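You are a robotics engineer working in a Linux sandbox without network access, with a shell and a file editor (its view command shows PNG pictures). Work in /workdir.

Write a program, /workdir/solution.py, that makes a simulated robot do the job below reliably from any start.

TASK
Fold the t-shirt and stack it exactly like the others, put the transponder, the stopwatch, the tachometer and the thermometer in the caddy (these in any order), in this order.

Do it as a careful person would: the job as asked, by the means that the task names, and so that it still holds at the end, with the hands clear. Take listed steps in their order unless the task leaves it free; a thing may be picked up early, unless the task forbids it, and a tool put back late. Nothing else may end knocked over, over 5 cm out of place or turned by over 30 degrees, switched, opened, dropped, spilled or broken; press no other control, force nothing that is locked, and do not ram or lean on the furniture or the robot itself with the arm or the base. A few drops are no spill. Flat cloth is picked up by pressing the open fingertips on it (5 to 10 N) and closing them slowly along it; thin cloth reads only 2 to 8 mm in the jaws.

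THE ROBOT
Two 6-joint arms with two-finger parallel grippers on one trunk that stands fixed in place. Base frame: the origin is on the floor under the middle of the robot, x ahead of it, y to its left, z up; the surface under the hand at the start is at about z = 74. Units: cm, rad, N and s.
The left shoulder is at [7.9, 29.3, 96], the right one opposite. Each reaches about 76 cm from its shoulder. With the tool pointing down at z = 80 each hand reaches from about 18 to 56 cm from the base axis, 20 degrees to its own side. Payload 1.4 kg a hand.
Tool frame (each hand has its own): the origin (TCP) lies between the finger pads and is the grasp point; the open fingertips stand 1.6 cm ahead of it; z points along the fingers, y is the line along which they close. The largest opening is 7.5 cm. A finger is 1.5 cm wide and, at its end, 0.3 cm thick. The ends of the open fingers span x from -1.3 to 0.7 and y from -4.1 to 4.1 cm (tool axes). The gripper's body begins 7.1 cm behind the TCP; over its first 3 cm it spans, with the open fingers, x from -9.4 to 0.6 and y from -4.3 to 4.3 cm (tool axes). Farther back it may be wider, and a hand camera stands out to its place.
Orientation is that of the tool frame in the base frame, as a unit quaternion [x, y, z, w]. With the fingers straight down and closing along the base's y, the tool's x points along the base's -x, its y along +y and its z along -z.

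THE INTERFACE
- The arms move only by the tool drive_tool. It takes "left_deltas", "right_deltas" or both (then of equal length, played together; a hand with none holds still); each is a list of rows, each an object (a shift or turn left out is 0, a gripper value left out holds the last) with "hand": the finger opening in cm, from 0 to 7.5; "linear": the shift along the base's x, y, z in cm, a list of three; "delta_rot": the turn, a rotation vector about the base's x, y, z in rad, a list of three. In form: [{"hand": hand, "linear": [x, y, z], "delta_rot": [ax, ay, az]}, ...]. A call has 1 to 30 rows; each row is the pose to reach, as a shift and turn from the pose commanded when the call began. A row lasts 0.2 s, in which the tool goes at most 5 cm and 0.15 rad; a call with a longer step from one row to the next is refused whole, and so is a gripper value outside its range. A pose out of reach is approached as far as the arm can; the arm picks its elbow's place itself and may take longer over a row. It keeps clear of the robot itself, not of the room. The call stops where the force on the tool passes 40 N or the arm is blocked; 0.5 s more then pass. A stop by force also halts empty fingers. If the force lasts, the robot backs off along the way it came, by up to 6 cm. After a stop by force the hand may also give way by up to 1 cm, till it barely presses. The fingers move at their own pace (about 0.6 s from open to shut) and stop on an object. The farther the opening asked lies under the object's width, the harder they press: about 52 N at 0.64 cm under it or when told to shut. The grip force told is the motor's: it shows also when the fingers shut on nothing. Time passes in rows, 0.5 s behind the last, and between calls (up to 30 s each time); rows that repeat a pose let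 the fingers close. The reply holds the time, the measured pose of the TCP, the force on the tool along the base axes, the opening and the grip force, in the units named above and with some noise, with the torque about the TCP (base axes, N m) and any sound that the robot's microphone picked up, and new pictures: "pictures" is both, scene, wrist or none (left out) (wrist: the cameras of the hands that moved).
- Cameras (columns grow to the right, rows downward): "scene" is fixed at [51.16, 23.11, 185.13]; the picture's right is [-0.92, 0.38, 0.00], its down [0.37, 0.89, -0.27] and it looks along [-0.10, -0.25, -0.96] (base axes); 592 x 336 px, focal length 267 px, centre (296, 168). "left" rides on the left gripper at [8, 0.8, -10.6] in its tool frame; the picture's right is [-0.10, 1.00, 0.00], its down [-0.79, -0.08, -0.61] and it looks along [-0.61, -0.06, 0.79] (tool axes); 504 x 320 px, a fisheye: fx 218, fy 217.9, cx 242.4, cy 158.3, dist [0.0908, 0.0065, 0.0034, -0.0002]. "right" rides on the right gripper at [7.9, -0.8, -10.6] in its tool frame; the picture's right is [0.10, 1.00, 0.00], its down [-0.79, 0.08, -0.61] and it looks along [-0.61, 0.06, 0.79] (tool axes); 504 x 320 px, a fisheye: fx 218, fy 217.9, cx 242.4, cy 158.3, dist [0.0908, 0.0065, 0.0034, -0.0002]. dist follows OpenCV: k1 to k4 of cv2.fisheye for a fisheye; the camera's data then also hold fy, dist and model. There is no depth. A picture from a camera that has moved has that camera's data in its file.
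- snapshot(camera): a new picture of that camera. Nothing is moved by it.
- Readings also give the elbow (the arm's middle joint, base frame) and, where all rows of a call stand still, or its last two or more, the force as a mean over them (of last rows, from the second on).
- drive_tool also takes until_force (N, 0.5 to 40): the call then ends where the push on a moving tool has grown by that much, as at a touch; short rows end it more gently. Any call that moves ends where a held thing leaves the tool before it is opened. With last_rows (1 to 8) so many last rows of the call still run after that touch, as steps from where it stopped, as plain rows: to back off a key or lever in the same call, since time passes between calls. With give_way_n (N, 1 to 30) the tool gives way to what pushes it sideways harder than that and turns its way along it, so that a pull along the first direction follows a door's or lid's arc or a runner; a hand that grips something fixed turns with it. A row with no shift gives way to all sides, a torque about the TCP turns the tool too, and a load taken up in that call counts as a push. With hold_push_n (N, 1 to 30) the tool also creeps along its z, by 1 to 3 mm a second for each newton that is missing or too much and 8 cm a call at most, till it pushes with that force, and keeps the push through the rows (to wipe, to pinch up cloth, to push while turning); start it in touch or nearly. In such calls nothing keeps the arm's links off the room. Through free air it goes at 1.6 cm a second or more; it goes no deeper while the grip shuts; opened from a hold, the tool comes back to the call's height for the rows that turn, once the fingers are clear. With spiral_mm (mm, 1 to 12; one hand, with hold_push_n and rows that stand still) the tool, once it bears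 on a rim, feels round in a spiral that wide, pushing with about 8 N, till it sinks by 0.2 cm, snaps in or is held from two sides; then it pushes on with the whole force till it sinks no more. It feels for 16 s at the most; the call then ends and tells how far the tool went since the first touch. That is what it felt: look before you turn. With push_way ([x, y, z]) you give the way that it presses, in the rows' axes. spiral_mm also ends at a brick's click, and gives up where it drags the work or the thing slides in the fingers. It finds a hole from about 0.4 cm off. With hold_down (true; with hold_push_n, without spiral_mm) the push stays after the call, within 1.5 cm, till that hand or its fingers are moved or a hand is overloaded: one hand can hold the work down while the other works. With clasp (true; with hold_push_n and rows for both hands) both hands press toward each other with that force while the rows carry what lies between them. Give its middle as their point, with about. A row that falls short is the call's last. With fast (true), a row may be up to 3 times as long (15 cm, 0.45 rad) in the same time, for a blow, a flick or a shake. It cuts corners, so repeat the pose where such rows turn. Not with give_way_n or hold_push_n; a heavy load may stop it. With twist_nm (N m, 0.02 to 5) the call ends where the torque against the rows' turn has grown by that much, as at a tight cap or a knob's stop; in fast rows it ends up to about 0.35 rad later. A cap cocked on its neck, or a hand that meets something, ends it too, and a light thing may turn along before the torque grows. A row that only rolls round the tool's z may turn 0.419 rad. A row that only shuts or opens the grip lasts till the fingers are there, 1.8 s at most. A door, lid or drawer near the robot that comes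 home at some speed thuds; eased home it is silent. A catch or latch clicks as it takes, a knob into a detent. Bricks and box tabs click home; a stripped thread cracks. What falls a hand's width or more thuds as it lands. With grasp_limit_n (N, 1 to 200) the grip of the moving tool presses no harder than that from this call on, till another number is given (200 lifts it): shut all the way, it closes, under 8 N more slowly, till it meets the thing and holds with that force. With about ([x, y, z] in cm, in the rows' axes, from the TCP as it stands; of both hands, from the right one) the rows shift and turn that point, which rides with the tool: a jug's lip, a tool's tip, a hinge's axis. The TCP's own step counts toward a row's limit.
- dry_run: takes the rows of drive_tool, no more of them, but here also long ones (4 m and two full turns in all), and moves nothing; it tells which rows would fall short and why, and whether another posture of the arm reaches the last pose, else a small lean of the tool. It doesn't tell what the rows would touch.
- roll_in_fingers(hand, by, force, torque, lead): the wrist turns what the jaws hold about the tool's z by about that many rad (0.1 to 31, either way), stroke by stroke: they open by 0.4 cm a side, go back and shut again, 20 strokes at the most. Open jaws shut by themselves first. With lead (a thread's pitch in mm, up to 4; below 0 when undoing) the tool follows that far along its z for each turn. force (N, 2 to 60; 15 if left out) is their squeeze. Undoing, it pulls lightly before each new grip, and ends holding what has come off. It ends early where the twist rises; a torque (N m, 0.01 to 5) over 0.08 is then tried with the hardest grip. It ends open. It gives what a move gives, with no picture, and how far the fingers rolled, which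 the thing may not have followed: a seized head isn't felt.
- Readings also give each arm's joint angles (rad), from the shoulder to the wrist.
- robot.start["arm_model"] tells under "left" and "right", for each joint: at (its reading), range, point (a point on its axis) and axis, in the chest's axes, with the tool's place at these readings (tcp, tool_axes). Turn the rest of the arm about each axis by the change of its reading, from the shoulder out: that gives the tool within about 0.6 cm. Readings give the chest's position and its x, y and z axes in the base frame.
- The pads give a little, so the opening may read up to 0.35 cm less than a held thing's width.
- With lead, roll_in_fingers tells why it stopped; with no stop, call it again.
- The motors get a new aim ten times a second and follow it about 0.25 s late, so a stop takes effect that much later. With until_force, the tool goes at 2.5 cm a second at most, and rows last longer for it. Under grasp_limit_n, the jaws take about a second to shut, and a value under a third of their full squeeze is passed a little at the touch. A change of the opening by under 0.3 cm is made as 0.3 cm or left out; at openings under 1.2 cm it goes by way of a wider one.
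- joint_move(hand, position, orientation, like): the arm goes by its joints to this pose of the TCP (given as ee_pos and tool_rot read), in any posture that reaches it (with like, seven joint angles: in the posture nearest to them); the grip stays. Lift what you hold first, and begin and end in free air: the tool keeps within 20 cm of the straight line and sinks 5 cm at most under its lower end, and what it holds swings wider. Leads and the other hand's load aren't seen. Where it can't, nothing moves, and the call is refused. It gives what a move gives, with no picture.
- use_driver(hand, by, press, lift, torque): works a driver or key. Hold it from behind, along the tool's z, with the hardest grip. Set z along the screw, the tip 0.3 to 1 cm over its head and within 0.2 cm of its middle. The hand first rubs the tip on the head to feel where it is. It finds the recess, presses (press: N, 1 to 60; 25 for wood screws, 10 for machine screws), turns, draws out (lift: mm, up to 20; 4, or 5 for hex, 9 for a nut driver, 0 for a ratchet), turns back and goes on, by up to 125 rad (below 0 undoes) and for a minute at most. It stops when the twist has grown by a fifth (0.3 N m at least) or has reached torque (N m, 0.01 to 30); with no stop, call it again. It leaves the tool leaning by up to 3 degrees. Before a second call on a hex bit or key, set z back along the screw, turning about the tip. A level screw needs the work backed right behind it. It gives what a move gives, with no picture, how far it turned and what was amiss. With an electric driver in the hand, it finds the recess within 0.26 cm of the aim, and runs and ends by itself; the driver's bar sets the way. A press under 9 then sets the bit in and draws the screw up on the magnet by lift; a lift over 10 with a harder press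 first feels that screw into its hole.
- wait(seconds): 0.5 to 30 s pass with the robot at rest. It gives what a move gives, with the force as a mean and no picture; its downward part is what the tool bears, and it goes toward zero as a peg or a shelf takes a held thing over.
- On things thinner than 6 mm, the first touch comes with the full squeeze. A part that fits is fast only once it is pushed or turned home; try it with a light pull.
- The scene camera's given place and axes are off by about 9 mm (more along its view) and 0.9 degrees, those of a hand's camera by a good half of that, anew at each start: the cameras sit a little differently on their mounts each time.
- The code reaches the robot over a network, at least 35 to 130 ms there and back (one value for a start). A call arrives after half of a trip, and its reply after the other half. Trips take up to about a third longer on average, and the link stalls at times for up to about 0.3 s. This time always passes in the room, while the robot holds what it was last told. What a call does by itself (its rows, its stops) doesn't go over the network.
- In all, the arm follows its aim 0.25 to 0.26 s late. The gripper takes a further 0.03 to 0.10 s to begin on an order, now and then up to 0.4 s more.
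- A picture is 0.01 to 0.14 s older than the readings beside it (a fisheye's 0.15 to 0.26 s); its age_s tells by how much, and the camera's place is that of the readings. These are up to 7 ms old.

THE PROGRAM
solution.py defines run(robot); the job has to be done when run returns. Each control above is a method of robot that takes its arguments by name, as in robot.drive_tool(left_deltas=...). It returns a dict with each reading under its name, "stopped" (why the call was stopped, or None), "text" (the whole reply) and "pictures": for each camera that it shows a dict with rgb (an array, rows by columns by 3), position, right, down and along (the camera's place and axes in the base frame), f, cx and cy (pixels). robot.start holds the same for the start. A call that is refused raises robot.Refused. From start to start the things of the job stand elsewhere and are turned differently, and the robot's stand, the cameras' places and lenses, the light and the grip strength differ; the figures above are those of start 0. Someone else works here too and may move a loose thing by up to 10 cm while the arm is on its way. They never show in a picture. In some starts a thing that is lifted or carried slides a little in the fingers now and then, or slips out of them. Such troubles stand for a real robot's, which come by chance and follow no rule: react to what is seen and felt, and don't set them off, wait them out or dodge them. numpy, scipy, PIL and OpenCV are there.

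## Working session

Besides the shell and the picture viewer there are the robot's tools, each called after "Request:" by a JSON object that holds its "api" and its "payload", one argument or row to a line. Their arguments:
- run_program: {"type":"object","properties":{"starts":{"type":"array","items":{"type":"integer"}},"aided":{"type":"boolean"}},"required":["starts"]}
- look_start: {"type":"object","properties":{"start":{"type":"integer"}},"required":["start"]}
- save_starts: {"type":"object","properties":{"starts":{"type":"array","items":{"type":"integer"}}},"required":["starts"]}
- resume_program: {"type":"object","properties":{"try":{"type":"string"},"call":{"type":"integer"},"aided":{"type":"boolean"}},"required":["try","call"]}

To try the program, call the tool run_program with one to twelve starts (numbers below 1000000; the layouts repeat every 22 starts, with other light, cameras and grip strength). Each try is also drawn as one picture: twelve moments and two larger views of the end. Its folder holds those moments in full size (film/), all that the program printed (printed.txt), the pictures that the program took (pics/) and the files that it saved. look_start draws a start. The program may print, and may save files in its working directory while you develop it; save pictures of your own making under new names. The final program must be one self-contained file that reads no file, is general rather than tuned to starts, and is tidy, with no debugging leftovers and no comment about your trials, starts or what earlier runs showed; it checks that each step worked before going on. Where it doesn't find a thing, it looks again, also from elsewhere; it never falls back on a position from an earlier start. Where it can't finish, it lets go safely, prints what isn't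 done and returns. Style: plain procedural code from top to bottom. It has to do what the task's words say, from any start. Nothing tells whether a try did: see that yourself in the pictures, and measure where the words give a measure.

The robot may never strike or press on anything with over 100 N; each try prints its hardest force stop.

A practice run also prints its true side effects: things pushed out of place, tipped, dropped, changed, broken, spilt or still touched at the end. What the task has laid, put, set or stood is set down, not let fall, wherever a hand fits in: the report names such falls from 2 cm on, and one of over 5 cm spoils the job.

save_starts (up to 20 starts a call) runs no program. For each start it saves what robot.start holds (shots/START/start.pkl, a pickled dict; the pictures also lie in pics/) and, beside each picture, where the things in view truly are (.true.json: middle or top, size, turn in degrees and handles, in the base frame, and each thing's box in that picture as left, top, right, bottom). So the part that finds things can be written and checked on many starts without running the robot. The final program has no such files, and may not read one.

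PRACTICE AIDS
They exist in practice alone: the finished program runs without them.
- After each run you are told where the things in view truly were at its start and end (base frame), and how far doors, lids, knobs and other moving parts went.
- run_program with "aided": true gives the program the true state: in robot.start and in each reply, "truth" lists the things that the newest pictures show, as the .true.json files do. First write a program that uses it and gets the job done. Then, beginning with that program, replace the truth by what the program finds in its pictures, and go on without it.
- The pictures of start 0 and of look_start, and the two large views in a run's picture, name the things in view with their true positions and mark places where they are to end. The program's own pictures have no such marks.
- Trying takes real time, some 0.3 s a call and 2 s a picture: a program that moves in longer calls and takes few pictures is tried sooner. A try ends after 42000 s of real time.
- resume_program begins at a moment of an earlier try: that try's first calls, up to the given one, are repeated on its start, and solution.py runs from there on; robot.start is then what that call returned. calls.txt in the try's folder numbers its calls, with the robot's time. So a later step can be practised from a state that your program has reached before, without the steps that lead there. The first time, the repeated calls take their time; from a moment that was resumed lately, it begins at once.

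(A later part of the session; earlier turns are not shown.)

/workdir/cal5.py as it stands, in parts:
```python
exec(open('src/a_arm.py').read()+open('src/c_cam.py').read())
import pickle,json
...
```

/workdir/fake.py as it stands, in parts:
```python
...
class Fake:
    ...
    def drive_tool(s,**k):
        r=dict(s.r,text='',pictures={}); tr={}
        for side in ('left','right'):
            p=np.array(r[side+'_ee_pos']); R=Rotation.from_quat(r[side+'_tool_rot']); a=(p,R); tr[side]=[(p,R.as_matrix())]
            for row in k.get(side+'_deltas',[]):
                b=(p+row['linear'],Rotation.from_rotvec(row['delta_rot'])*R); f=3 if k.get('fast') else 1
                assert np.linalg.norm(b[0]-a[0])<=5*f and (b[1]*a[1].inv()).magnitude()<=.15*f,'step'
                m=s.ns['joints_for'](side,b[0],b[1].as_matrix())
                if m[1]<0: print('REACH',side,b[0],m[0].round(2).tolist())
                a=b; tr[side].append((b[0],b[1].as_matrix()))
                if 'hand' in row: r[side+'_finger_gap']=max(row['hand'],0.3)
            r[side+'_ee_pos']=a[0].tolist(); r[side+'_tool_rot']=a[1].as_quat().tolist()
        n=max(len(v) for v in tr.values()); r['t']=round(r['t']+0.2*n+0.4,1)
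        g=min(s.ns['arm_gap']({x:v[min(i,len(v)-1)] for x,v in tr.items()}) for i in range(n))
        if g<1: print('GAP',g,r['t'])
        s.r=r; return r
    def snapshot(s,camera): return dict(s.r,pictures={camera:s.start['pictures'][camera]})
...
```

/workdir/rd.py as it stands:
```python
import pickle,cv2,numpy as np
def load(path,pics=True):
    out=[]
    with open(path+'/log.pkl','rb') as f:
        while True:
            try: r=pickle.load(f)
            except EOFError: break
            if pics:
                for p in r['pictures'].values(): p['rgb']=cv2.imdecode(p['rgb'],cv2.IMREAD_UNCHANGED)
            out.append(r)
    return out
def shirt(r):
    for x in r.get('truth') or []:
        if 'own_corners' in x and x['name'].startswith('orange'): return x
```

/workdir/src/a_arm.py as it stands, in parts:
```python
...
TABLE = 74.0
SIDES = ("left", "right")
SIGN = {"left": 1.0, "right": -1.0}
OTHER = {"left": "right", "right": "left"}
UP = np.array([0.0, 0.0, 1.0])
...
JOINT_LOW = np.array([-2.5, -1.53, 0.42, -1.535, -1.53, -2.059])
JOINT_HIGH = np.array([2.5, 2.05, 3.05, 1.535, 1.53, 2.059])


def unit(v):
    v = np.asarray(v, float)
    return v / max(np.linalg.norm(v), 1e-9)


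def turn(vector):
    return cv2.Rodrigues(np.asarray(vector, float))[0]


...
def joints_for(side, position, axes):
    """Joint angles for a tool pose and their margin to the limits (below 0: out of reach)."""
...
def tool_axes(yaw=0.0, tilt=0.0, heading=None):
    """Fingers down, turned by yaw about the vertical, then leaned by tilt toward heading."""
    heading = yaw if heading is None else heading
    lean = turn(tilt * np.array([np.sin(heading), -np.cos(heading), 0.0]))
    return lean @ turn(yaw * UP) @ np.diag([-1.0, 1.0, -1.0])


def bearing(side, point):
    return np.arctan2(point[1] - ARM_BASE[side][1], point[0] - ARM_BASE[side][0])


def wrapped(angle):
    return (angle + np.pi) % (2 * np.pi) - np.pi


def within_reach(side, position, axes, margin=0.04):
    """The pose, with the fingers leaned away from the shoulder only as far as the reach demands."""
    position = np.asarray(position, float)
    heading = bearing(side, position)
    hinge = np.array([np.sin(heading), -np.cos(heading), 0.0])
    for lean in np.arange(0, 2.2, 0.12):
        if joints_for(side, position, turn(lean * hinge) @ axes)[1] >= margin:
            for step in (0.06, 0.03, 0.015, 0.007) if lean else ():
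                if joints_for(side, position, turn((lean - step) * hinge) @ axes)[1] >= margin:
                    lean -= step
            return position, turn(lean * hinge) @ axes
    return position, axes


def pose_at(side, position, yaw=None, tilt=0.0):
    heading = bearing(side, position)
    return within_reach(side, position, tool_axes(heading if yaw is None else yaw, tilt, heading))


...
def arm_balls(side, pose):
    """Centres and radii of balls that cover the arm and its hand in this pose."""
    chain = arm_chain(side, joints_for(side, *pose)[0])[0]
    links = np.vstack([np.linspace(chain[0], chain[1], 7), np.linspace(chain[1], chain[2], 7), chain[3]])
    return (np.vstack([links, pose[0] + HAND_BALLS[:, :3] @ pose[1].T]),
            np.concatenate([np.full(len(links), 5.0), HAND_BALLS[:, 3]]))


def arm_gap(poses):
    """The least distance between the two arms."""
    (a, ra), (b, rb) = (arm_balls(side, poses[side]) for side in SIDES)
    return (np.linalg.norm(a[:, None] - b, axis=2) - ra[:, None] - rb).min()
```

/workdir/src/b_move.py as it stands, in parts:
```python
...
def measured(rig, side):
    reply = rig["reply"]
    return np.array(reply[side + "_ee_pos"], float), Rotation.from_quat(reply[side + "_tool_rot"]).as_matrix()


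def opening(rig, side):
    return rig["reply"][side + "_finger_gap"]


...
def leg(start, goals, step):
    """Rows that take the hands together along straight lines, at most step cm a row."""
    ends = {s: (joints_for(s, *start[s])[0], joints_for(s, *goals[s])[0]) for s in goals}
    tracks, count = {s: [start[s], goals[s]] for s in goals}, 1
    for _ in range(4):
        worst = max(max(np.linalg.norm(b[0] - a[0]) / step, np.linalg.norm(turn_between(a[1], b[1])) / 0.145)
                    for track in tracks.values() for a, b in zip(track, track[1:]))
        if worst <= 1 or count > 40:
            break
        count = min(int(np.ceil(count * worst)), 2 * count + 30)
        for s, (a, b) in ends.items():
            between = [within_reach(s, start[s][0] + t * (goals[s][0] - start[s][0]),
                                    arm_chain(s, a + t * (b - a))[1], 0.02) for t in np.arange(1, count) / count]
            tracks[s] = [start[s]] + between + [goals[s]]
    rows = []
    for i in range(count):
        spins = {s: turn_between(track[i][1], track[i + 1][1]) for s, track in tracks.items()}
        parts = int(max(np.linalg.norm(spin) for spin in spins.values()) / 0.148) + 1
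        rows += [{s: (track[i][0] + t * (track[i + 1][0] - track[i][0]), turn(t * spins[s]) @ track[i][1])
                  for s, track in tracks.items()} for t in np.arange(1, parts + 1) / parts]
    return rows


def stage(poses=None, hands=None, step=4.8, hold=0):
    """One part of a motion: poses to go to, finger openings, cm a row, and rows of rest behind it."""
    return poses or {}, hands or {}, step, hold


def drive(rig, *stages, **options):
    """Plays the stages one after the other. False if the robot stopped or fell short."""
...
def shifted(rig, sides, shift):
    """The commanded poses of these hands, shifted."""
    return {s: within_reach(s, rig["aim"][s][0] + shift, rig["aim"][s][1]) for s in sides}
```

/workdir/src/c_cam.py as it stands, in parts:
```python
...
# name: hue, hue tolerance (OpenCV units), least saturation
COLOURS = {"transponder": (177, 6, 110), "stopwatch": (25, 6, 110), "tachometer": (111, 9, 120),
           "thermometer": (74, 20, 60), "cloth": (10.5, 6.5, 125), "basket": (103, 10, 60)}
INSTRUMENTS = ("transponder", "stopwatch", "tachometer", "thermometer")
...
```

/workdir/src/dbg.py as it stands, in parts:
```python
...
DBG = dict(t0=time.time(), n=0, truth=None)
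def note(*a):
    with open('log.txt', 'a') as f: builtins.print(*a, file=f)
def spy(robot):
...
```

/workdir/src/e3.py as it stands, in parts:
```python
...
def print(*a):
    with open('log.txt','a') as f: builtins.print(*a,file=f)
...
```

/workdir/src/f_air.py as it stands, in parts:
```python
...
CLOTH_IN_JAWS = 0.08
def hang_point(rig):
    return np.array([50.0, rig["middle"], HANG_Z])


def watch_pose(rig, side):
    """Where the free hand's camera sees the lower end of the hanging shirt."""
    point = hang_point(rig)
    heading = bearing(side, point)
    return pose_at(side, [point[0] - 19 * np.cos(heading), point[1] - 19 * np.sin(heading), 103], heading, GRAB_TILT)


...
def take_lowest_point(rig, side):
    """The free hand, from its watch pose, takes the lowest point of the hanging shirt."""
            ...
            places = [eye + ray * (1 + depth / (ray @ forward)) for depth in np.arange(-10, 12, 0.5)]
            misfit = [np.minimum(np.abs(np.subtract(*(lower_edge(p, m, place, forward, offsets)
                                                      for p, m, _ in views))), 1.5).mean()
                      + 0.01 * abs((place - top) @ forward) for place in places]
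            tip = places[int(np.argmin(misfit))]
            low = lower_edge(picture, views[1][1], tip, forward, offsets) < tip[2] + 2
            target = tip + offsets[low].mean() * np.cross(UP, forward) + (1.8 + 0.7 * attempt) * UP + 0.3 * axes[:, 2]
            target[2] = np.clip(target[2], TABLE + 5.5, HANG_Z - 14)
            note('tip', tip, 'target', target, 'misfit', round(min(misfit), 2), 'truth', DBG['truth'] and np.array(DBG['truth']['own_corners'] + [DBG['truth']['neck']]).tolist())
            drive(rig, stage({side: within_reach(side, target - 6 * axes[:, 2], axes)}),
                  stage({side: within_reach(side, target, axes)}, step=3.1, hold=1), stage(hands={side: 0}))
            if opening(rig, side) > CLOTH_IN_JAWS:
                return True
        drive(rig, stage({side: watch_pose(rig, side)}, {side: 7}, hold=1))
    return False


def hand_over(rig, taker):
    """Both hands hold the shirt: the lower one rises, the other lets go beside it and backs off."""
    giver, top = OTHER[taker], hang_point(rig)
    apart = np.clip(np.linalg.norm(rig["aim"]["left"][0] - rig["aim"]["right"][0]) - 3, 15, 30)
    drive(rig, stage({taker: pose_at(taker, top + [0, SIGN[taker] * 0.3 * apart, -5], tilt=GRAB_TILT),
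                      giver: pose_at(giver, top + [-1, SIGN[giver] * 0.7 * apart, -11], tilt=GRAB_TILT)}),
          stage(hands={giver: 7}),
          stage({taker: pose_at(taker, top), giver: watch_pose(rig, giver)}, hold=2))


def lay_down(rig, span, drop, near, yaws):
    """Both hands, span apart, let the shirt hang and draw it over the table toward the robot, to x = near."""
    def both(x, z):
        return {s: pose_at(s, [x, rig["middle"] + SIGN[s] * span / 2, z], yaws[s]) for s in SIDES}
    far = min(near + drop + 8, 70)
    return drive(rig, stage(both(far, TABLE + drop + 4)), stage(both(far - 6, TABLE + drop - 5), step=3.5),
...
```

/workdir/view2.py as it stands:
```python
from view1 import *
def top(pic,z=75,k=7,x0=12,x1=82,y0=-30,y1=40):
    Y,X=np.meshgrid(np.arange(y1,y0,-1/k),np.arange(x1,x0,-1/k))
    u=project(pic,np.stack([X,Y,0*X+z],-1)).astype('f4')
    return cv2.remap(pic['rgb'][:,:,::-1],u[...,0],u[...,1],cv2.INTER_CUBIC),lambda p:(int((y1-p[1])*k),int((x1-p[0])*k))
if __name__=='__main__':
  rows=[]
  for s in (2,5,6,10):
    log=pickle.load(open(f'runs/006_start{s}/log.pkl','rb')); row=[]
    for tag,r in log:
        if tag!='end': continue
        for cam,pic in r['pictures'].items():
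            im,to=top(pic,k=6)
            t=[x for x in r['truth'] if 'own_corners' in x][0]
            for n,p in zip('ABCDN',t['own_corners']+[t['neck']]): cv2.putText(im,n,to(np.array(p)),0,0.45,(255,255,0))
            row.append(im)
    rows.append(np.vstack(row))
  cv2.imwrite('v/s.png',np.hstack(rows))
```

View /workdir/v/s.png

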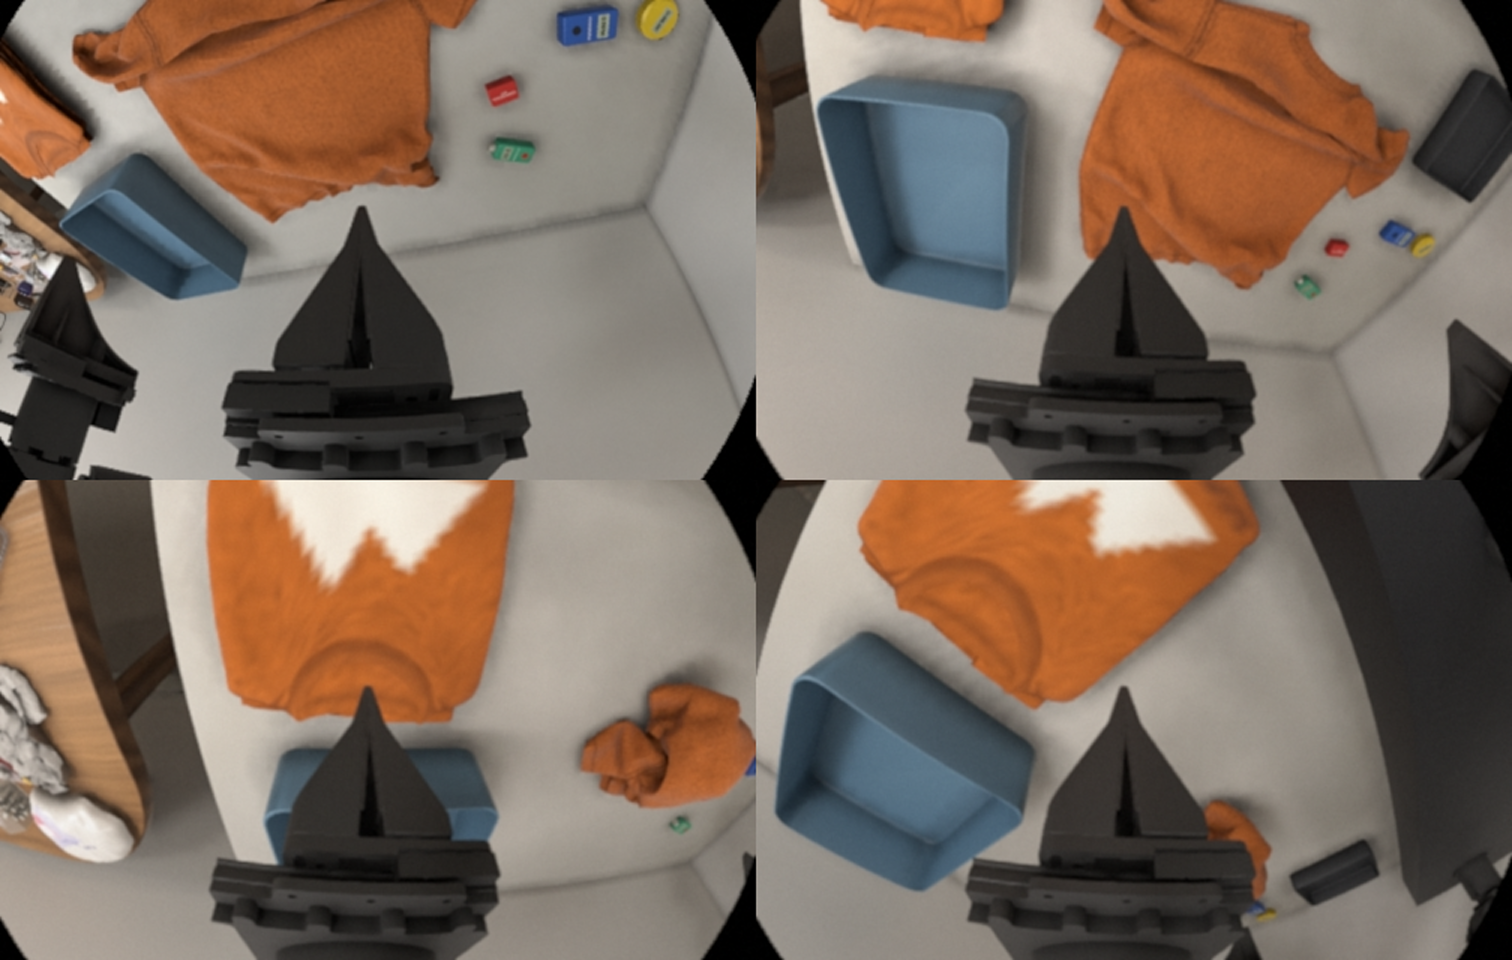

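```bash
cd /workdir; python3 - <<'E'
from view2 import *
from rd import *
log=load('runs/007_start8')
P=lambda r:{s:(np.array(r[s+'_ee_pos']),Rotation.from_quat(r[s+'_tool_rot']).as_matrix()) for s in SIDES}
for i in (34,35,37):
    p=P(log[i]); (a,ra),(b,rb)=(arm_balls(s,p[s]) for s in SIDES); D=np.linalg.norm(a[:,None]-b,axis=2)-ra[:,None]-rb; print(D.min(),np.unravel_index(D.argmin(),D.shape))
for s in (7,9,11,12,14,15,16,17,18,19,20):
    L=load(f'runs/007_start{s}',False)
    g=[(round(arm_gap(P(r)),1),r['n'],'meet' in r['text']) for r in L if 'left_ee_pos' in r]; print(s,sorted(g)[:2],[x for x in g if x[2]][:3])
ims=[]
for cam in SIDES:
    im,to=top(log[49]['pictures'][cam],k=14,x0=22,x1=72,y0=-30,y1=24)
    for x in range(25,72,5):
        for y in range(-30,25,5): cv2.circle(im,to((x,y)),1,(255,255,255),-1)
    t=shirt(log[49])
    for n,p in zip('ABCDN',t['own_corners']+[t['neck']]): cv2.putText(im,n,to(np.array(p)),0,0.5,(255,255,0)); cv2.circle(im,to(p),3,(255,255,0))
    ims.append(im)
cv2.imwrite('v/s.png',np.hstack(ims)); print(t)
E
```

```text
3.1085726223174888 (np.int64(9), np.int64(14))
3.0686776005148317 (np.int64(9), np.int64(14))
2.6047923676077165 (np.int64(9), np.int64(14))
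7 [(np.float64(2.8), 46, False), (np.float64(2.8), 47, True)] [(np.float64(3.2), 44, True), (np.float64(2.9), 45, True), (np.float64(2.8), 47, True)]
9 [(np.float64(6.3), 9, False), (np.float64(7.6), 13, False)] []
11 [(np.float64(4.2), 30, False), (np.float64(7.3), 32, False)] []
12 [(np.float64(5.0), 30, False), (np.float64(5.5), 32, False)] []
14 [(np.float64(7.0), 30, False), (np.float64(8.6), 37, False)] []
15 [(np.float64(7.4), 30, False), (np.float64(9.6), 34, False)] []
16 [(np.float64(7.1), 30, False), (np.float64(8.0), 34, False)] []
17 [(np.float64(10.1), 9, False), (np.float64(13.0), 0, False)] []
18 [(np.float64(5.9), 9, False), (np.float64(6.0), 13, False)] []
19 [(np.float64(2.1), 34, False), (np.float64(4.0), 9, False)] []
20 [(np.float64(3.2), 20, True), (np.float64(6.1), 16, False)] [(np.float64(3.2), 20, True)]
{'name': 'orange club t-shirt', 'centre': [44.8, -1.7, 75.0], 'corners': [[66.0, -16.2, 74.2], [65.4, 12.4, 74.2], [33.3, 17.9, 75.7], [28.3, -23.1, 75.4]], 'top_z': 79.1, 'own_corners': [[65.4, 12.4, 74.2], [66.0, -16.1, 75.3], [29.7, -23.4, 75.3], [36.7, 17.6, 74.9]], 'lies_open': 0.67, 'neck': [31.0, 2.6, 74.2]}
```

View /workdir/v/s.png

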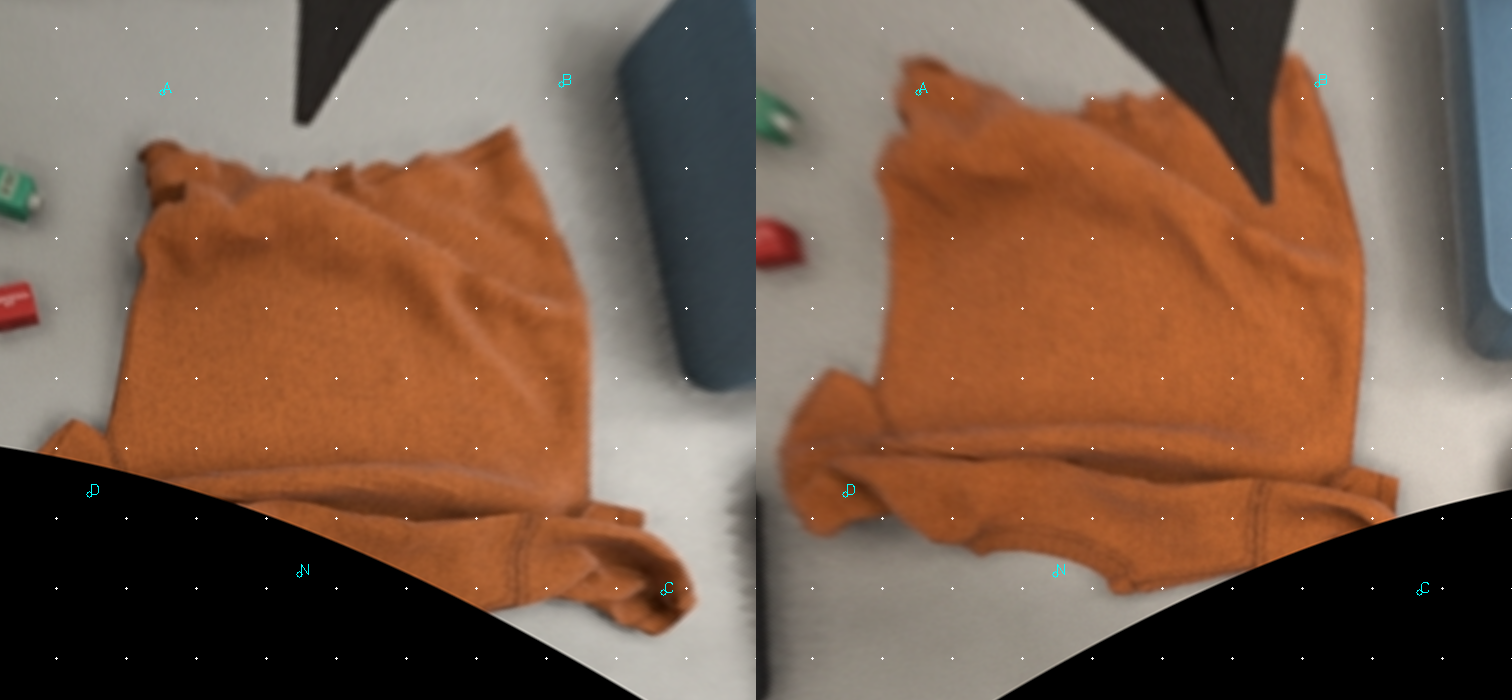

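```bash
cd /workdir; python3 - <<'E'
s=open('src/a_arm.py').read()
old=s[s.index("def within_reach"):s.index("def pose_at")]
new='''def level(angle):
    return np.array([np.cos(angle), np.sin(angle), 0.0])


def angle_of(vector):
    return np.arctan2(vector[1], vector[0])


def leaned(side, position, axes, lean):
    """The tool's axes leaned away from the shoulder and rolled into the wrist's range, and their margin."""
    axes = turn(lean * level(bearing(side, position) - np.pi / 2)) @ axes
    q, margin = joints_for(side, position, axes)
    for _ in range(3):
        if abs(q[5]) > ROLL_LIMIT + 0.02:
            axes = axes @ turn((np.sign(q[5]) * ROLL_LIMIT - q[5]) * UP)
            q, margin = joints_for(side, position, axes)
    return axes, margin


def within_reach(side, position, axes, margin=0.04):
    """The pose, with the fingers leaned only as far as the arm's reach demands."""
    position = np.asarray(position, float)
    for lean in sorted(0.12 * np.arange(-6, 19), key=abs):
        if leaned(side, position, axes, lean)[1] >= margin:
            for step in np.sign(lean) * np.array([0.06, 0.03, 0.015]) if lean else ():
                if leaned(side, position, axes, lean - step)[1] >= margin:
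                    lean -= step
            return position, leaned(side, position, axes, lean)[0]
    return position, axes


'''
s=s.replace(old,new).replace("JOINT_HIGH = np.array([2.5, 2.05, 3.05, 1.535, 1.53, 2.059])\n","JOINT_HIGH = np.array([2.5, 2.05, 3.05, 1.535, 1.53, 2.059])\nROLL_LIMIT = 1.96\n")
open('src/a_arm.py','w').write(s)
s=open('src/f_air.py').read()
old=s[s.index("def hand_over"):]
new='''def hand_over(rig, taker):
    """Both hands hold the shirt: they turn it, kept taut, till the lower hand is on top, and the other lets go."""
    giver, top = OTHER[taker], hang_point(rig)
    apart = np.clip(np.linalg.norm(rig["aim"]["left"][0] - rig["aim"]["right"][0]) - 2, 18, 40)
    stages = []
    for angle, span, height in ((0.6, apart, -0.5 * apart - 1), (1.2, apart, -0.4 * apart), (1.9, min(apart, 28), -8)):
        half = span / 2 * np.array([0, SIGN[giver] * np.sin(angle), np.cos(angle)])
        middle = top + [0, SIGN[giver] * 2 * angle, height]
        stages.append(stage({giver: pose_at(giver, middle + half, tilt=0.6),
                             taker: pose_at(taker, middle - half, tilt=0.6)}))
    drive(rig, *stages, stage(hands={giver: 7}),
          stage({taker: pose_at(taker, top), giver: watch_pose(rig, giver)}, hold=2))


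'''
open('src/f_air.py','w').write(s.replace(old,new))
E
cat > src/e_pinch.py <<'E'
# ---------------------------------------------------------------- pinching, laying and folding cloth

FINGERTIP = 1.6
ARM_CLEARANCE = 4.5
ROBOT_PLATE = (np.array([-9.0, -43.0, 80.5]), np.array([17.5, 43.0, 89.0]))


def room_gap(rig, side, pose):
    """The least distance of the arm, without its fingertips, from the table and the fixed things."""
    centres, radii = arm_balls(side, pose)
    gaps = [np.linalg.norm(centres - np.clip(centres, low, high), axis=1) - radii for low, high in rig["obstacles"]]
    return min(np.min(gaps), (centres[:, 2] - radii - TABLE)[-3:].min())


def tip_pose(point, axes):
    """The pose that puts the fingertips on this point."""
    return np.asarray(point, float) - axes @ [0.2, 0, FINGERTIP], axes


def pinch_choices(rig, side, point, inward, twist):
    """Ways to put both fingertips on a point, closing along inward: cost, yaw and tilt, best first."""
    choices = []
    for flip in (np.pi / 2, -np.pi / 2):
        for slack in (0, 0.25, -0.25, 0.5, -0.5, 0.8, -0.8, 1.1, -1.1, 1.4, -1.4):
            yaw, found = wrapped(inward + flip + slack), 0
            roll = wrapped(yaw - bearing(side, point))
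            for tilt in (0, 0.15, -0.15, 0.3, -0.3, 0.45, -0.45, 0.6, 0.7, 0.8) if abs(roll) < 2.2 else ():
                position, axes = tip_pose(point, tool_axes(yaw, tilt))
                if (found < 3 and min(joints_for(side, position + h * UP, axes)[1] for h in (-2, 2)) > 0.045
                        and room_gap(rig, side, (position, axes)) > 0):
                    found += 1
                    strain = max(abs(roll + twist) - 1.6, 0)
                    choices.append((abs(tilt) + 1.5 * abs(slack) + 0.2 * abs(roll) + 2 * strain, yaw, tilt))
    return sorted(choices)


def plan_pinch(rig, spots):
    """Yaw and tilt for each hand's spot (point, inward, twist) and their cost, or None if out of reach."""
    sides = list(spots)
    plans = sorted(itertools.product(*(pinch_choices(rig, s, *spots[s])[:16] for s in sides)),
                   key=lambda plan: sum(choice[0] for choice in plan))
    for plan in plans:
        poses = {s: tip_pose(spots[s][0], tool_axes(*choice[1:])) for s, choice in zip(sides, plan)}
        if arm_gap({**rig["aim"], **poses}) > ARM_CLEARANCE:
            return {s: choice[1:] for s, choice in zip(sides, plan)}, sum(choice[0] for choice in plan)
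    return None, np.inf


def pinch(rig, spots, plan, gap=4.5, press=1.5):
    """Presses one fingertip on each spot and draws the other toward it from outside. Tells who holds cloth."""
    def at(height, width):
        poses = {}
        for s, (point, inward, _) in spots.items():
            axes = tool_axes(*plan[s])
            outward = -axes[:, 1] * np.sign(axes[:, 1] @ level(inward))
            poses[s] = within_reach(s, *tip_pose(point + outward * width / 2 + height * UP, axes))
        return poses
    if not drive(rig, stage(at(8, gap), {s: gap for s in spots}), stage(at(1, gap), step=3.6),
                 stage(at(-press, gap), step=1.3, hold=1),
                 *[stage(at(-press, width), {s: width for s in spots}) for width in np.linspace(gap, 0, 5)[1:]],
                 stage(hands={s: 0 for s in spots})):
        return []
    return [s for s in spots if opening(rig, s) > CLOTH_IN_JAWS]


def held_pose(side, point, yaw, travel, lead):
    """Fingertips at the point, with the hand leaning ahead of them by lead along the direction of travel."""
    axes = tool_axes(yaw, lead, travel + np.pi)
    for _ in range(2):
        position, axes = within_reach(side, *tip_pose(point, axes))
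    return position, axes


def let_go(rig, sides, travel):
    """Opens the fingers and draws them up and onward, off the cloth."""
    drive(rig, stage(hands={s: 3.5 for s in sides}),
          stage(shifted(rig, sides, 2 * level(travel) + 3.5 * UP), {s: 5 for s in sides}),
          stage(shifted(rig, sides, 2 * level(travel) + 12 * UP)))


E
sed -i '1i import itertools\n' src/a_arm.py
python3 - <<'E'
import json
d={}
for s in range(22):
    T={x['name']:x for c in ('scene','left') for x in json.load(open(f'/workdir/shots/{s}/pics/000_{c}.true.json'))['things']}
    d[s]={n:T[n]['centre'][:2] for n in ('transponder','stopwatch','tachometer','thermometer') if n in T}
s=open('/workdir/src/dbg.py').read()
s+=f'''LAYOUTS={d}
def layout_id(robot):
    T={{x['name']:x for x in robot.start['truth']}}
    return min(LAYOUTS,key=lambda i:np.mean([np.linalg.norm(np.subtract(T[n]['centre'][:2],p)) for n,p in LAYOUTS[i].items() if n in T]))
def brief():
    t=DBG['truth']
    return t and ' '.join(f"{{n}}{{np.array(p)}}" for n,p in zip('ABCDN',t['own_corners']+[t['neck']]))+f" top {{t['top_z']}} open {{t['lies_open']}}"
'''
open('/workdir/src/dbg.py','w').write(s)
s=open('/workdir/src/f_air.py').read()
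s=s.replace("'truth', DBG['truth'] and np.array(DBG['truth']['own_corners'] + [DBG['truth']['neck']]).tolist())","brief())")
open('/workdir/src/f_air.py','w').write(s)
E
cat > src/e5.py <<'E'

def take_picture(rig, cam):
    return rig['robot'].snapshot(camera=cam)['pictures'][cam]
def look(rig,tag,wrist=False):
    drive(rig, stage({s: pose_at(s,[26,rig['middle']+SIGN[s]*31,102],-SIGN[s]*0.9,0.7) for s in SIDES},{s:7 for s in SIDES},hold=1),pictures='both')
    note('LOOK',tag,brief()); t=DBG['truth']
    return [np.r_[p[:2],TABLE] for p in t['own_corners']+[t['neck']]]+[np.r_[t['centre'][:2],TABLE]]
def grab(rig,spots,**k):
    plan,c=plan_pinch(rig,spots); note('plan',{s:(spots[s][0],round(spots[s][1],2)) for s in spots},plan and {s:np.round(plan[s],2).tolist() for s in plan})
    if plan is None: raise Stop
    todo=dict(spots)
    for attempt in range(2):
        got=pinch(rig,todo,plan,k.get('gap',rig['gap']),rig['press']+attempt)
        todo={s:(v[0]+level(v[1]),)+v[1:] for s,v in todo.items() if s not in got}
        if not todo: return plan
        note('MISSED',list(todo))
    raise Stop
class Stop(Exception): pass
def stretch(rig,span,yaws,z,rise={'left':0,'right':0},n=4):
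    for k in range(n):
        drive(rig,stage({s:held_pose(s,[48,rig['middle']+SIGN[s]*span/2,z+rise[s]],yaws[s],0,0) for s in SIDES},hold=1))
        lag=sum(SIGN[s]*(rig['aim'][s][0][1]-measured(rig,s)[0][1]) for s in SIDES); note('span',round(span,1),'lag',round(lag,1))
        if lag>1.2 or k==n-1: break
        span+=2.5
    return span-lag
def lay(rig,span,yaws,drop,end,way,rise={'left':0,'right':0},run=7):
    travel=0 if way>0 else np.pi
    def both(left,h,lead):
        out={}
        for s in SIDES:
            hh=h(drop+rise[s]); x=end+way*(rise[s]-left(drop+rise[s]))
            out[s]=held_pose(s,[np.clip(x,23,72),rig['middle']+SIGN[s]*span/2,TABLE+hh],yaws[s],travel,lead if x>36 else 0)
        return out
    drive(rig,stage(both(lambda d:d+run,lambda d:d+3,0)),stage(both(lambda d:d-3,lambda d:d-4,0),step=3.5),stage(both(lambda d:d/2,lambda d:d/2,0.2),step=4),
          stage(both(lambda d:5,lambda d:5,0.4),step=4),stage(both(lambda d:0,lambda d:1.2,0.5),step=2.5))
def pair(rig,p,q,ip,iq):
    if p[1]<q[1]: p,q,ip,iq=q,p,iq,ip
    twist=wrapped(np.pi/2-angle_of(p-q))
    plan=grab(rig,{'left':(p,ip,twist),'right':(q,iq,twist)})
    drive(rig,stage(shifted(rig,SIDES,9*UP)))
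    return {s:plan[s][0]+twist for s in SIDES}
def fold(rig,jobs,gap=None,high=1.0,land=2.0):
    # jobs: side -> (inner finger point, inward angle, its distance from the fold line)
    plan=grab(rig,{s:(p,a,0) for s,(p,a,d) in jobs.items()},gap=gap or rig['gap'])
    st=[]
    for t in np.linspace(0,1,7)[1:]:
        st.append(stage({s:held_pose(s,p+level(a)*(d-0.5)*(1-np.cos(np.pi*t))+UP*(high*d*0.85*np.sin(np.pi*t)+land*t),plan[s][0],a,rig['lead']*min(1,2*t)*((p+2*d*level(a))[0]>34 or abs(np.cos(a))<0.5)) for s,(p,a,d) in jobs.items()},step=4))
    drive(rig,*st,pictures='wrist'); let_go(rig,list(jobs),list(jobs.values())[0][1])
def run(robot):
    try: go(robot)
    except Stop: note('STOP')
def go(robot):
    i=layout_id(robot); k=STARTS.index(i) if i in STARTS else i
    robot=spy(robot); rig=dict(robot=robot,reply=robot.start); rig['aim']={s:measured(rig,s) for s in SIDES}
    T={x['name']:x for x in robot.start['truth'][::-1]}
    sideways=k%2; rig['gap']=(4.0,5.5)[k//2%2]; bite=rig['gap']-1.3; rig['press']=1.5; rig['lead']=0.55; hemhalf=(10,8.5,7)[k//4%3]
    note('VARIANT sideways',sideways,'gap',rig['gap'],'hemhalf',hemhalf)
    pile=np.array(T['folded club t-shirt']['centre']); sh=T['orange club t-shirt']; c=np.r_[sh['centre'][:2],TABLE]
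    lo,hi=pile[1]+11,T['caddy']['centre'][1]-8; rig['middle']=(lo+hi)/2
    rig['obstacles']=[ROBOT_PLATE,(np.array([pile[0]+19,pile[1]-20,74]),np.array([pile[0]+45,pile[1]+19,82.4]))]
    C=np.r_[sh['own_corners'][2][:2],TABLE]; side='left' if C[1]>c[1] else 'right'
    drive(rig,stage({OTHER[side]:pose_at(OTHER[side],[26,SIGN[OTHER[side]]*27,103])}))
    grab(rig,{side:(C+3.5*unit(c-C),angle_of(c-C),0)},gap=6)
    drive(rig,stage(shifted(rig,[side],20*UP)),stage({side:pose_at(side,hang_point(rig)),OTHER[side]:watch_pose(rig,OTHER[side])},hold=2))
    side=OTHER[side]
    for n in range(3):
        if not take_lowest_point(rig,side): note('FAILED'); return
        L=np.linalg.norm(rig['aim']['left'][0]-rig['aim']['right'][0]); note('LENGTH',round(L,1))
        if n==2 or L>39: break
        hand_over(rig,side); side=OTHER[side]
    mid=hang_point(rig)-L/2*UP; half=(L-2)/2*np.array([0,SIGN[side]*0.75,-0.66])
    drive(rig,stage({side:pose_at(side,mid+half,tilt=0.6),OTHER[side]:pose_at(OTHER[side],mid-half,tilt=0.6)}))
    yaws={s:-SIGN[s]*1.2 for s in SIDES}
    span=stretch(rig,L-1,yaws,112)
    lay(rig,min(span-1,hi-lo-6),yaws,30,29,-1); let_go(rig,SIDES,np.pi)
    A,B,C,D,N,c=look(rig,'diagonal')
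    if A[0]>B[0]: A,B,C,D=B,A,D,C; chir=-1
    else: chir=1
    ib=unit(unit(A-B)+unit(C-B)); LEN=44
    if sideways:
        rise={}
        for rnd in range(2):
            if rnd==0: ic=unit(c-C); p,q=B+(bite+1)*ib,C+bite*ic
            else:
                v=unit(N-(A+B)/2); u=np.cross(UP,v); u*=np.sign(u[0])
                if A[0]<B[0]: A,B,C,D=B,A,D,C; chir=-chir
                ib=ic=u; p,q=B+bite*u+2*v,C+bite*u-0.5*v
            b_left=p[1]>q[1]; way=1 if (b_left==(chir>0)) else -1
            yaws=pair(rig,p,q,angle_of(ib),angle_of(ic))
            rise={'left':0 if b_left else 8,'right':8 if b_left else 0}
            span=stretch(rig,31,yaws,117,rise)
            lay(rig,span-0.5,yaws,39,32 if way<0 else 61,way,rise); let_go(rig,SIDES,0 if way>0 else np.pi)
            A2,B2,C2,D2,N,c=look(rig,'sideways')
            A,B,C,D=(A2,B2,C2,D2) if chir>0 else (B2,A2,D2,C2)
            if DBG['truth']['lies_open']>0.88: break
    else:
        ia=unit(unit(B-A)+unit(c-A)); p,q=B+(bite+1)*ib,A+bite*ia
        b_left=p[1]>q[1]; way=-1 if (b_left==(chir>0)) else 1
        yaws=pair(rig,p,q,angle_of(ib),angle_of(ia))
        span=stretch(rig,26,yaws,121)
        lay(rig,span-0.5,yaws,41,25 if way<0 else 61,way); let_go(rig,SIDES,0 if way>0 else np.pi)
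        A,B,C,D,N,c=look(rig,'hem')
    if DBG['truth']['lies_open']<0.6: return
    A,B,C,D,N=[np.r_[p[:2],TABLE] for p in DBG['truth']['own_corners']+[DBG['truth']['neck']]]
    drive(rig,stage({s:pose_at(s,[46,rig['middle']+SIGN[s]*16,104],-SIGN[s]*1.2,0.7) for s in SIDES},hold=2),pictures='wrist')
    M=(A+B)/2; v=unit(N-M); u=np.cross(UP,v); u*=np.sign(u@(B-A)); LEN=(N-M)@v+1.5; note('LEN',LEN,'W',(B-A)@u)
    for sg,hem,slv in sorted(((1,B,C),(-1,A,D)),key=lambda e:-e[1][0]):
        w=-sg*u; ps=slv+(bite+0.7)*w-2.5*v; ph=hem+bite*w+2.5*v
        js=(ps,angle_of(w),(M-ps)@w-10.7); jh=(ph,angle_of(w),(M-ph)@w-hemhalf)
        if sideways: fold(rig,dict(zip(SIDES,(js,jh) if v[1]>0 else (jh,js))))
        else:
            s='left' if w[1]<0 else 'right'
            fold(rig,{s:js}); take_picture(rig,OTHER[s]); fold(rig,{s:jh})
        look(rig,'side fold')
    crease=LEN-23
    over=(v[1]>0) if sideways else (v[0]>0)
    w=-v if over else v; end=N+1.0*v if over else M; d=(22.5 if over else crease)-4
    if sideways: fold(rig,{'left':(end+(5 if over else 4)*w,angle_of(w),d-over)},gap=5.5,high=0.8,land=3)
    else:
        t=u*np.sign(u[1]); fold(rig,{s:(end+4*w+SIGN[s]*(7.5 if over else hemhalf-2.5)*t,angle_of(w),d) for s in SIDES},gap=5,high=0.8,land=3)
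    A,B,C,D,N,c=look(rig,'cross fold')
    front=angle_of(-w if over else w); twist=wrapped(np.pi-front)
    if abs(twist)>2.6: twist=-abs(twist) if twist<0 else twist-2*np.pi
    plan=grab(rig,{'right':(N-6*w,angle_of(-w),twist+0.6)},gap=7.5); yaw=plan['right'][0]
    P=lambda x,h,lead:{'right':held_pose('right',[pile[0]+x,pile[1],78.1+h],yaw+twist,0,lead)}
    drive(rig,stage({'right':held_pose('right',N-18*w+24*UP,yaw,0,0)},step=4),stage({'left':pose_at('left',[28,pile[1]+42,95],tilt=1.2)}),pictures='both')
    drive(rig,stage(P(-7,21,0),hold=1),pictures='both')
    drive(rig,stage(P(-8,16,0)),stage(P(0,9,0.3),step=3),stage(P(7,3,0.55),step=3)); let_go(rig,['right'],0)
    drive(rig,stage({'right':pose_at('right',[pile[0]+8,pile[1]+12,100],-0.6,0.5)},hold=2),pictures='both'); note('END',DBG['truth'])
STARTS=[0,1,2,3,4,5,6,7,8,9,10,11]
E
cat > t5.py <<'E'
import sys,time; sys.path.insert(0,'/workdir')
import numpy as np,pickle
from fake import Fake
ns={}; exec(compile(open('/workdir/solution.py').read(),'sol','exec'),ns)
look0=ns['look']
for st in range(12):
    print('--',st); f=Fake(ns,st); m=1 if st//2%2 else -1; ch=st//4%2
    def tl(rig,side):
        top=ns['hang_point'](rig); h=ns['bearing'](side,top)
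        ns['drive'](rig,ns['stage']({side:ns['within_reach'](side,top-46*ns['UP'],ns['tool_axes'](h,1.05))})); return True
    def look(rig,tag):
        y=rig['middle']; far=rig['aim']['left'][0][0]>45; P=None
        if tag=='diagonal': P=[[28,m*22],[52,-m*2],[28,-m*22],[55,m*8],[48,-m*8]]
        if tag=='hem': P=[[64,17*m],[64,-17*m],[28,-25*m],[28,25*m],[22,0]] if far else [[22,17*m],[22,-17*m],[58,-25*m],[58,25*m],[64,0]]
        if tag=='sideways': P=[[30,m*19],[64,m*19],[72,-m*17],[22,-m*17],[47,-m*23]] if far else [[63,m*19],[29,m*19],[21,-m*17],[71,-m*17],[46,-m*23]]
        if tag=='cross fold': P=[[46,-22] if st%2 else [23,0]]*5
        if P:
            P=[[a,b+y,74] for a,b in P]
            if ch: P=[P[1],P[0],P[3],P[2],P[4]]
            ns['DBG']['truth']=dict(own_corners=P[:4],neck=P[4],centre=np.mean(P,0),top_z=75,lies_open=0.8)
        return look0(rig,tag)
    ns['take_lowest_point']=tl; ns['look']=look
    f.r.pop('truth'); t=time.time()
    ns['run'](f); print(f.r['t'],round(time.time()-t,1))
E
cat src/a_arm.py src/b_move.py src/c_cam.py src/e_pinch.py src/f_air.py src/dbg.py src/e5.py > solution.py
cd /tmp/w; rm -f log.*; python3 /workdir/t5.py 2>&1 | awk '!/^REACH/ || c++<12' ; grep -v '^#' log.txt | grep -B1 -e STOP | cut -c1-200
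```

```text
-- 0
69.8 0.9
-- 1
124.4 1.5
-- 2
GAP -0.4646594506808004 57.8
GAP 0.4913292817337762 62.0
GAP -3.550047930816813 96.0
GAP -3.550047930816813 97.4
GAP -3.5500479308168122 99.6
118.6 1.3
-- 3
127.2 1.5
-- 4
GAP -1.773698802761606 58.8
GAP -1.773698802761606 63.0
GAP -7.535027047686734 97.8
GAP -7.535027047686735 99.2
GAP -7.535027047686735 101.2
120.0 1.3
-- 5
127.2 1.5
-- 6
69.4 0.7
-- 7
127.0 0.9
-- 8
69.0 0.6
-- 9
126.2 1.5
-- 10
58.2 0.8
-- 11
123.6 1.5
plan {'right': (array([ 55.5, -18.2,  74. ]), 1.57)} None
STOP
--
plan {'right': (array([ 55.5, -18.9,  74. ]), 1.57)} None
STOP
--
plan {'right': (array([ 55.5, -25.4,  74. ]), 1.57)} None
STOP
--
plan {'right': (array([61.5,  1.6, 74. ]), 1.57)} None
STOP
```

```bash
cd /workdir; python3 - <<'E'
s=open('src/e_pinch.py').read()
s=s.replace('''def let_go(''','''def kept_apart(poses):
    """Both hands' poses, leaned about their fingertips till the arms clear each other."""
    for _ in range(8):
        if len(poses) < 2 or arm_gap(poses) > ARM_CLEARANCE:
            break
        poses = {s: within_reach(s, *tip_pose(position + axes @ FINGERTIP, leaned(s, position, axes, 0.1)[0]))
                 for s, (position, axes) in poses.items()}
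    return poses


def let_go(''').replace("FINGERTIP = 1.6","FINGERTIP = np.array([0.2, 0.0, 1.6])").replace("axes @ [0.2, 0, FINGERTIP]","axes @ FINGERTIP")
s=s.replace("(centres[:, 2] - radii - TABLE)[-3:].min()","(centres[:, 2] - radii - TABLE)[-3:].min() + 0.3")
open('src/e_pinch.py','w').write(s)
s=open('src/e5.py').read()
s=s.replace("side='left' if C[1]>c[1] else 'right'","side='left' if C[1]>c[1] and sideways else 'right'")
s=s.replace("st.append(stage({s:held_pose(s,p+level(a)","st.append(stage(kept_apart({s:held_pose(s,p+level(a)").replace("in jobs.items()},step=4))","in jobs.items()}),step=4))")
s=s.replace("    if plan is None: raise Stop\n","""    for _ in range(4):
        if plan is None:
            spots={s:(v[0]-1.5*level(bearing(s,v[0])),)+v[1:] for s,v in spots.items()}; plan,c=plan_pinch(rig,spots); note('nearer',plan)
    if plan is None: raise Stop
""")
open('src/e5.py','w').write(s)
s=open('fake.py').read()
s=s.replace("if g<1: print('GAP',g,r['t'])","if g<3.5: print('GAP',round(g,1),r['t'],[f.name for f in __import__('traceback').extract_stack()[3:-3]])")
open('fake.py','w').write(s)
E
cat src/a_arm.py src/b_move.py src/c_cam.py src/e_pinch.py src/f_air.py src/dbg.py src/e5.py > solution.py
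cd /tmp/w; rm -f log.*; python3 /workdir/t5.py 2>&1 | awk '!/^REACH/ || c++<12' ; grep -v '^#' log.txt | grep -B1 -e STOP -e nearer| cut -c1-200
```

```text
-- 0
GAP 1.7 57.6 ['fold', 'let_go']
GAP 1.7 61.8 ['fold', 'grab', 'pinch']
GAP 3.0 65.8 ['fold', 'let_go']
GAP 3.0 68.6 ['look', 'look']
68.6 1.1
-- 1
124.4 1.4
-- 2
GAP 1.9 56.4 ['fold']
GAP -0.5 57.8 ['fold', 'let_go']
GAP 0.5 62.0 ['fold', 'grab', 'pinch']
118.6 1.3
-- 3
127.2 1.4
-- 4
GAP 1.2 56.6 ['fold']
GAP -1.8 58.0 ['fold', 'let_go']
GAP -1.8 62.2 ['fold', 'grab', 'pinch']
GAP 1.4 97.4 ['fold']
119.6 1.4
-- 5
127.2 1.5
-- 6
GAP 3.0 57.6 ['fold', 'let_go']
GAP 3.0 61.8 ['fold', 'grab', 'pinch']
GAP 3.4 65.8 ['fold', 'let_go']
GAP 3.4 68.6 ['look', 'look']
123.0 1.7
-- 7
127.0 1.5
-- 8
GAP 2.7 66.2 ['fold', 'let_go']
GAP 2.7 69.0 ['look', 'look']
69.0 1.1
-- 9
126.2 1.5
-- 10
58.2 0.8
-- 11
123.6 1.5
plan {'right': (array([ 55.5, -18.2,  74. ]), 1.57)} None
nearer None
nearer None
nearer None
nearer None
STOP
--
plan {'right': (array([ 55.5, -18.9,  74. ]), 1.57)} None
nearer None
nearer None
nearer None
nearer {'right': (2.3415926535897933, -0.3)}
--
plan {'right': (array([ 55.5, -25.4,  74. ]), 1.57)} None
nearer None
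nearer None
nearer None
nearer None
STOP
--
plan {'right': (array([61.5,  1.6, 74. ]), 1.57)} None
nearer None
nearer None
nearer None
nearer None
STOP
```

```bash
cd /workdir; sed -i "s/pose_at(s,\[26,rig\['middle'\]+SIGN\[s\]\*31,102\],-SIGN\[s\]\*0.9,0.7)/pose_at(s,[28,SIGN[s]*33,102],-SIGN[s]*0.8,0.6)/; s/pile\[1\]+19,82.4/pile[1]+16.5,82.4/" src/e5.py
cat src/a_arm.py src/b_move.py src/c_cam.py src/e_pinch.py src/f_air.py src/dbg.py src/e5.py > solution.py
cd /tmp/w; rm -f log.*; python3 /workdir/t5.py 2>&1 | awk '!/^REACH/ || c++<12' | tr '\n' ';'
```

```text
-- 0;GAP 1.7 57.4 ['fold', 'let_go'];GAP 1.7 61.6 ['fold', 'grab', 'pinch'];GAP 3.0 65.6 ['fold', 'let_go'];GAP 3.0 68.2 ['look', 'look'];68.2 1.1;-- 1;127.4 1.3;-- 2;GAP 1.9 56.2 ['fold'];GAP -0.5 57.6 ['fold', 'let_go'];GAP 0.5 61.8 ['fold', 'grab', 'pinch'];118.6 1.1;-- 3;127.0 1.5;-- 4;GAP 1.2 56.4 ['fold'];GAP -1.8 57.8 ['fold', 'let_go'];GAP -1.8 62.0 ['fold', 'grab', 'pinch'];GAP 0.9 97.4 ['fold'];120.2 1.4;-- 5;123.8 1.4;-- 6;GAP 3.0 57.2 ['fold', 'let_go'];GAP 3.0 61.4 ['fold', 'grab', 'pinch'];GAP 3.4 65.4 ['fold', 'let_go'];GAP 3.4 68.0 ['look', 'look'];120.6 1.5;-- 7;126.6 1.5;-- 8;GAP 2.7 65.6 ['fold', 'let_go'];GAP 2.7 68.2 ['look', 'look'];68.2 1.1;-- 9;125.0 1.5;-- 10;GAP 0.8 98.8 ['fold'];GAP 1.6 100.2 ['fold', 'let_go'];GAP 1.6 103.0 ['look', 'look'];122.0 1.5;-- 11;123.4 1.5;
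```

```bash
cd /workdir; python3 - <<'E'
s=open('src/e5.py').read()
s=s.replace("    M=(A+B)/2; v=unit(N-M)","    if not sideways: drive(rig,stage({s: pose_at(s,[28,SIGN[s]*33,102],-SIGN[s]*0.8,0.6) for s in SIDES}))\n    M=(A+B)/2; v=unit(N-M)").replace("hemhalf-2.5)*t","max(6,hemhalf-2.5))*t")
open('src/e5.py','w').write(s)
E
cat src/a_arm.py src/b_move.py src/c_cam.py src/e_pinch.py src/f_air.py src/dbg.py src/e5.py > solution.py
cd /tmp/w; rm -f log.*; python3 /workdir/t5.py 2>&1 | awk '!/^REACH/ || c++<12' | tr '\n' ';'
```

```text
-- 0;69.4 1.2;-- 1;127.4 1.5;-- 2;120.0 1.3;-- 3;127.0 1.5;-- 4;GAP 0.9 98.8 ['fold'];121.6 1.4;-- 5;123.8 1.6;-- 6;122.0 1.5;-- 7;126.6 1.4;-- 8;69.6 1.0;-- 9;125.0 1.4;-- 10;GAP 3.5 100.2 ['fold'];123.2 1.4;-- 11;123.4 1.5;
```

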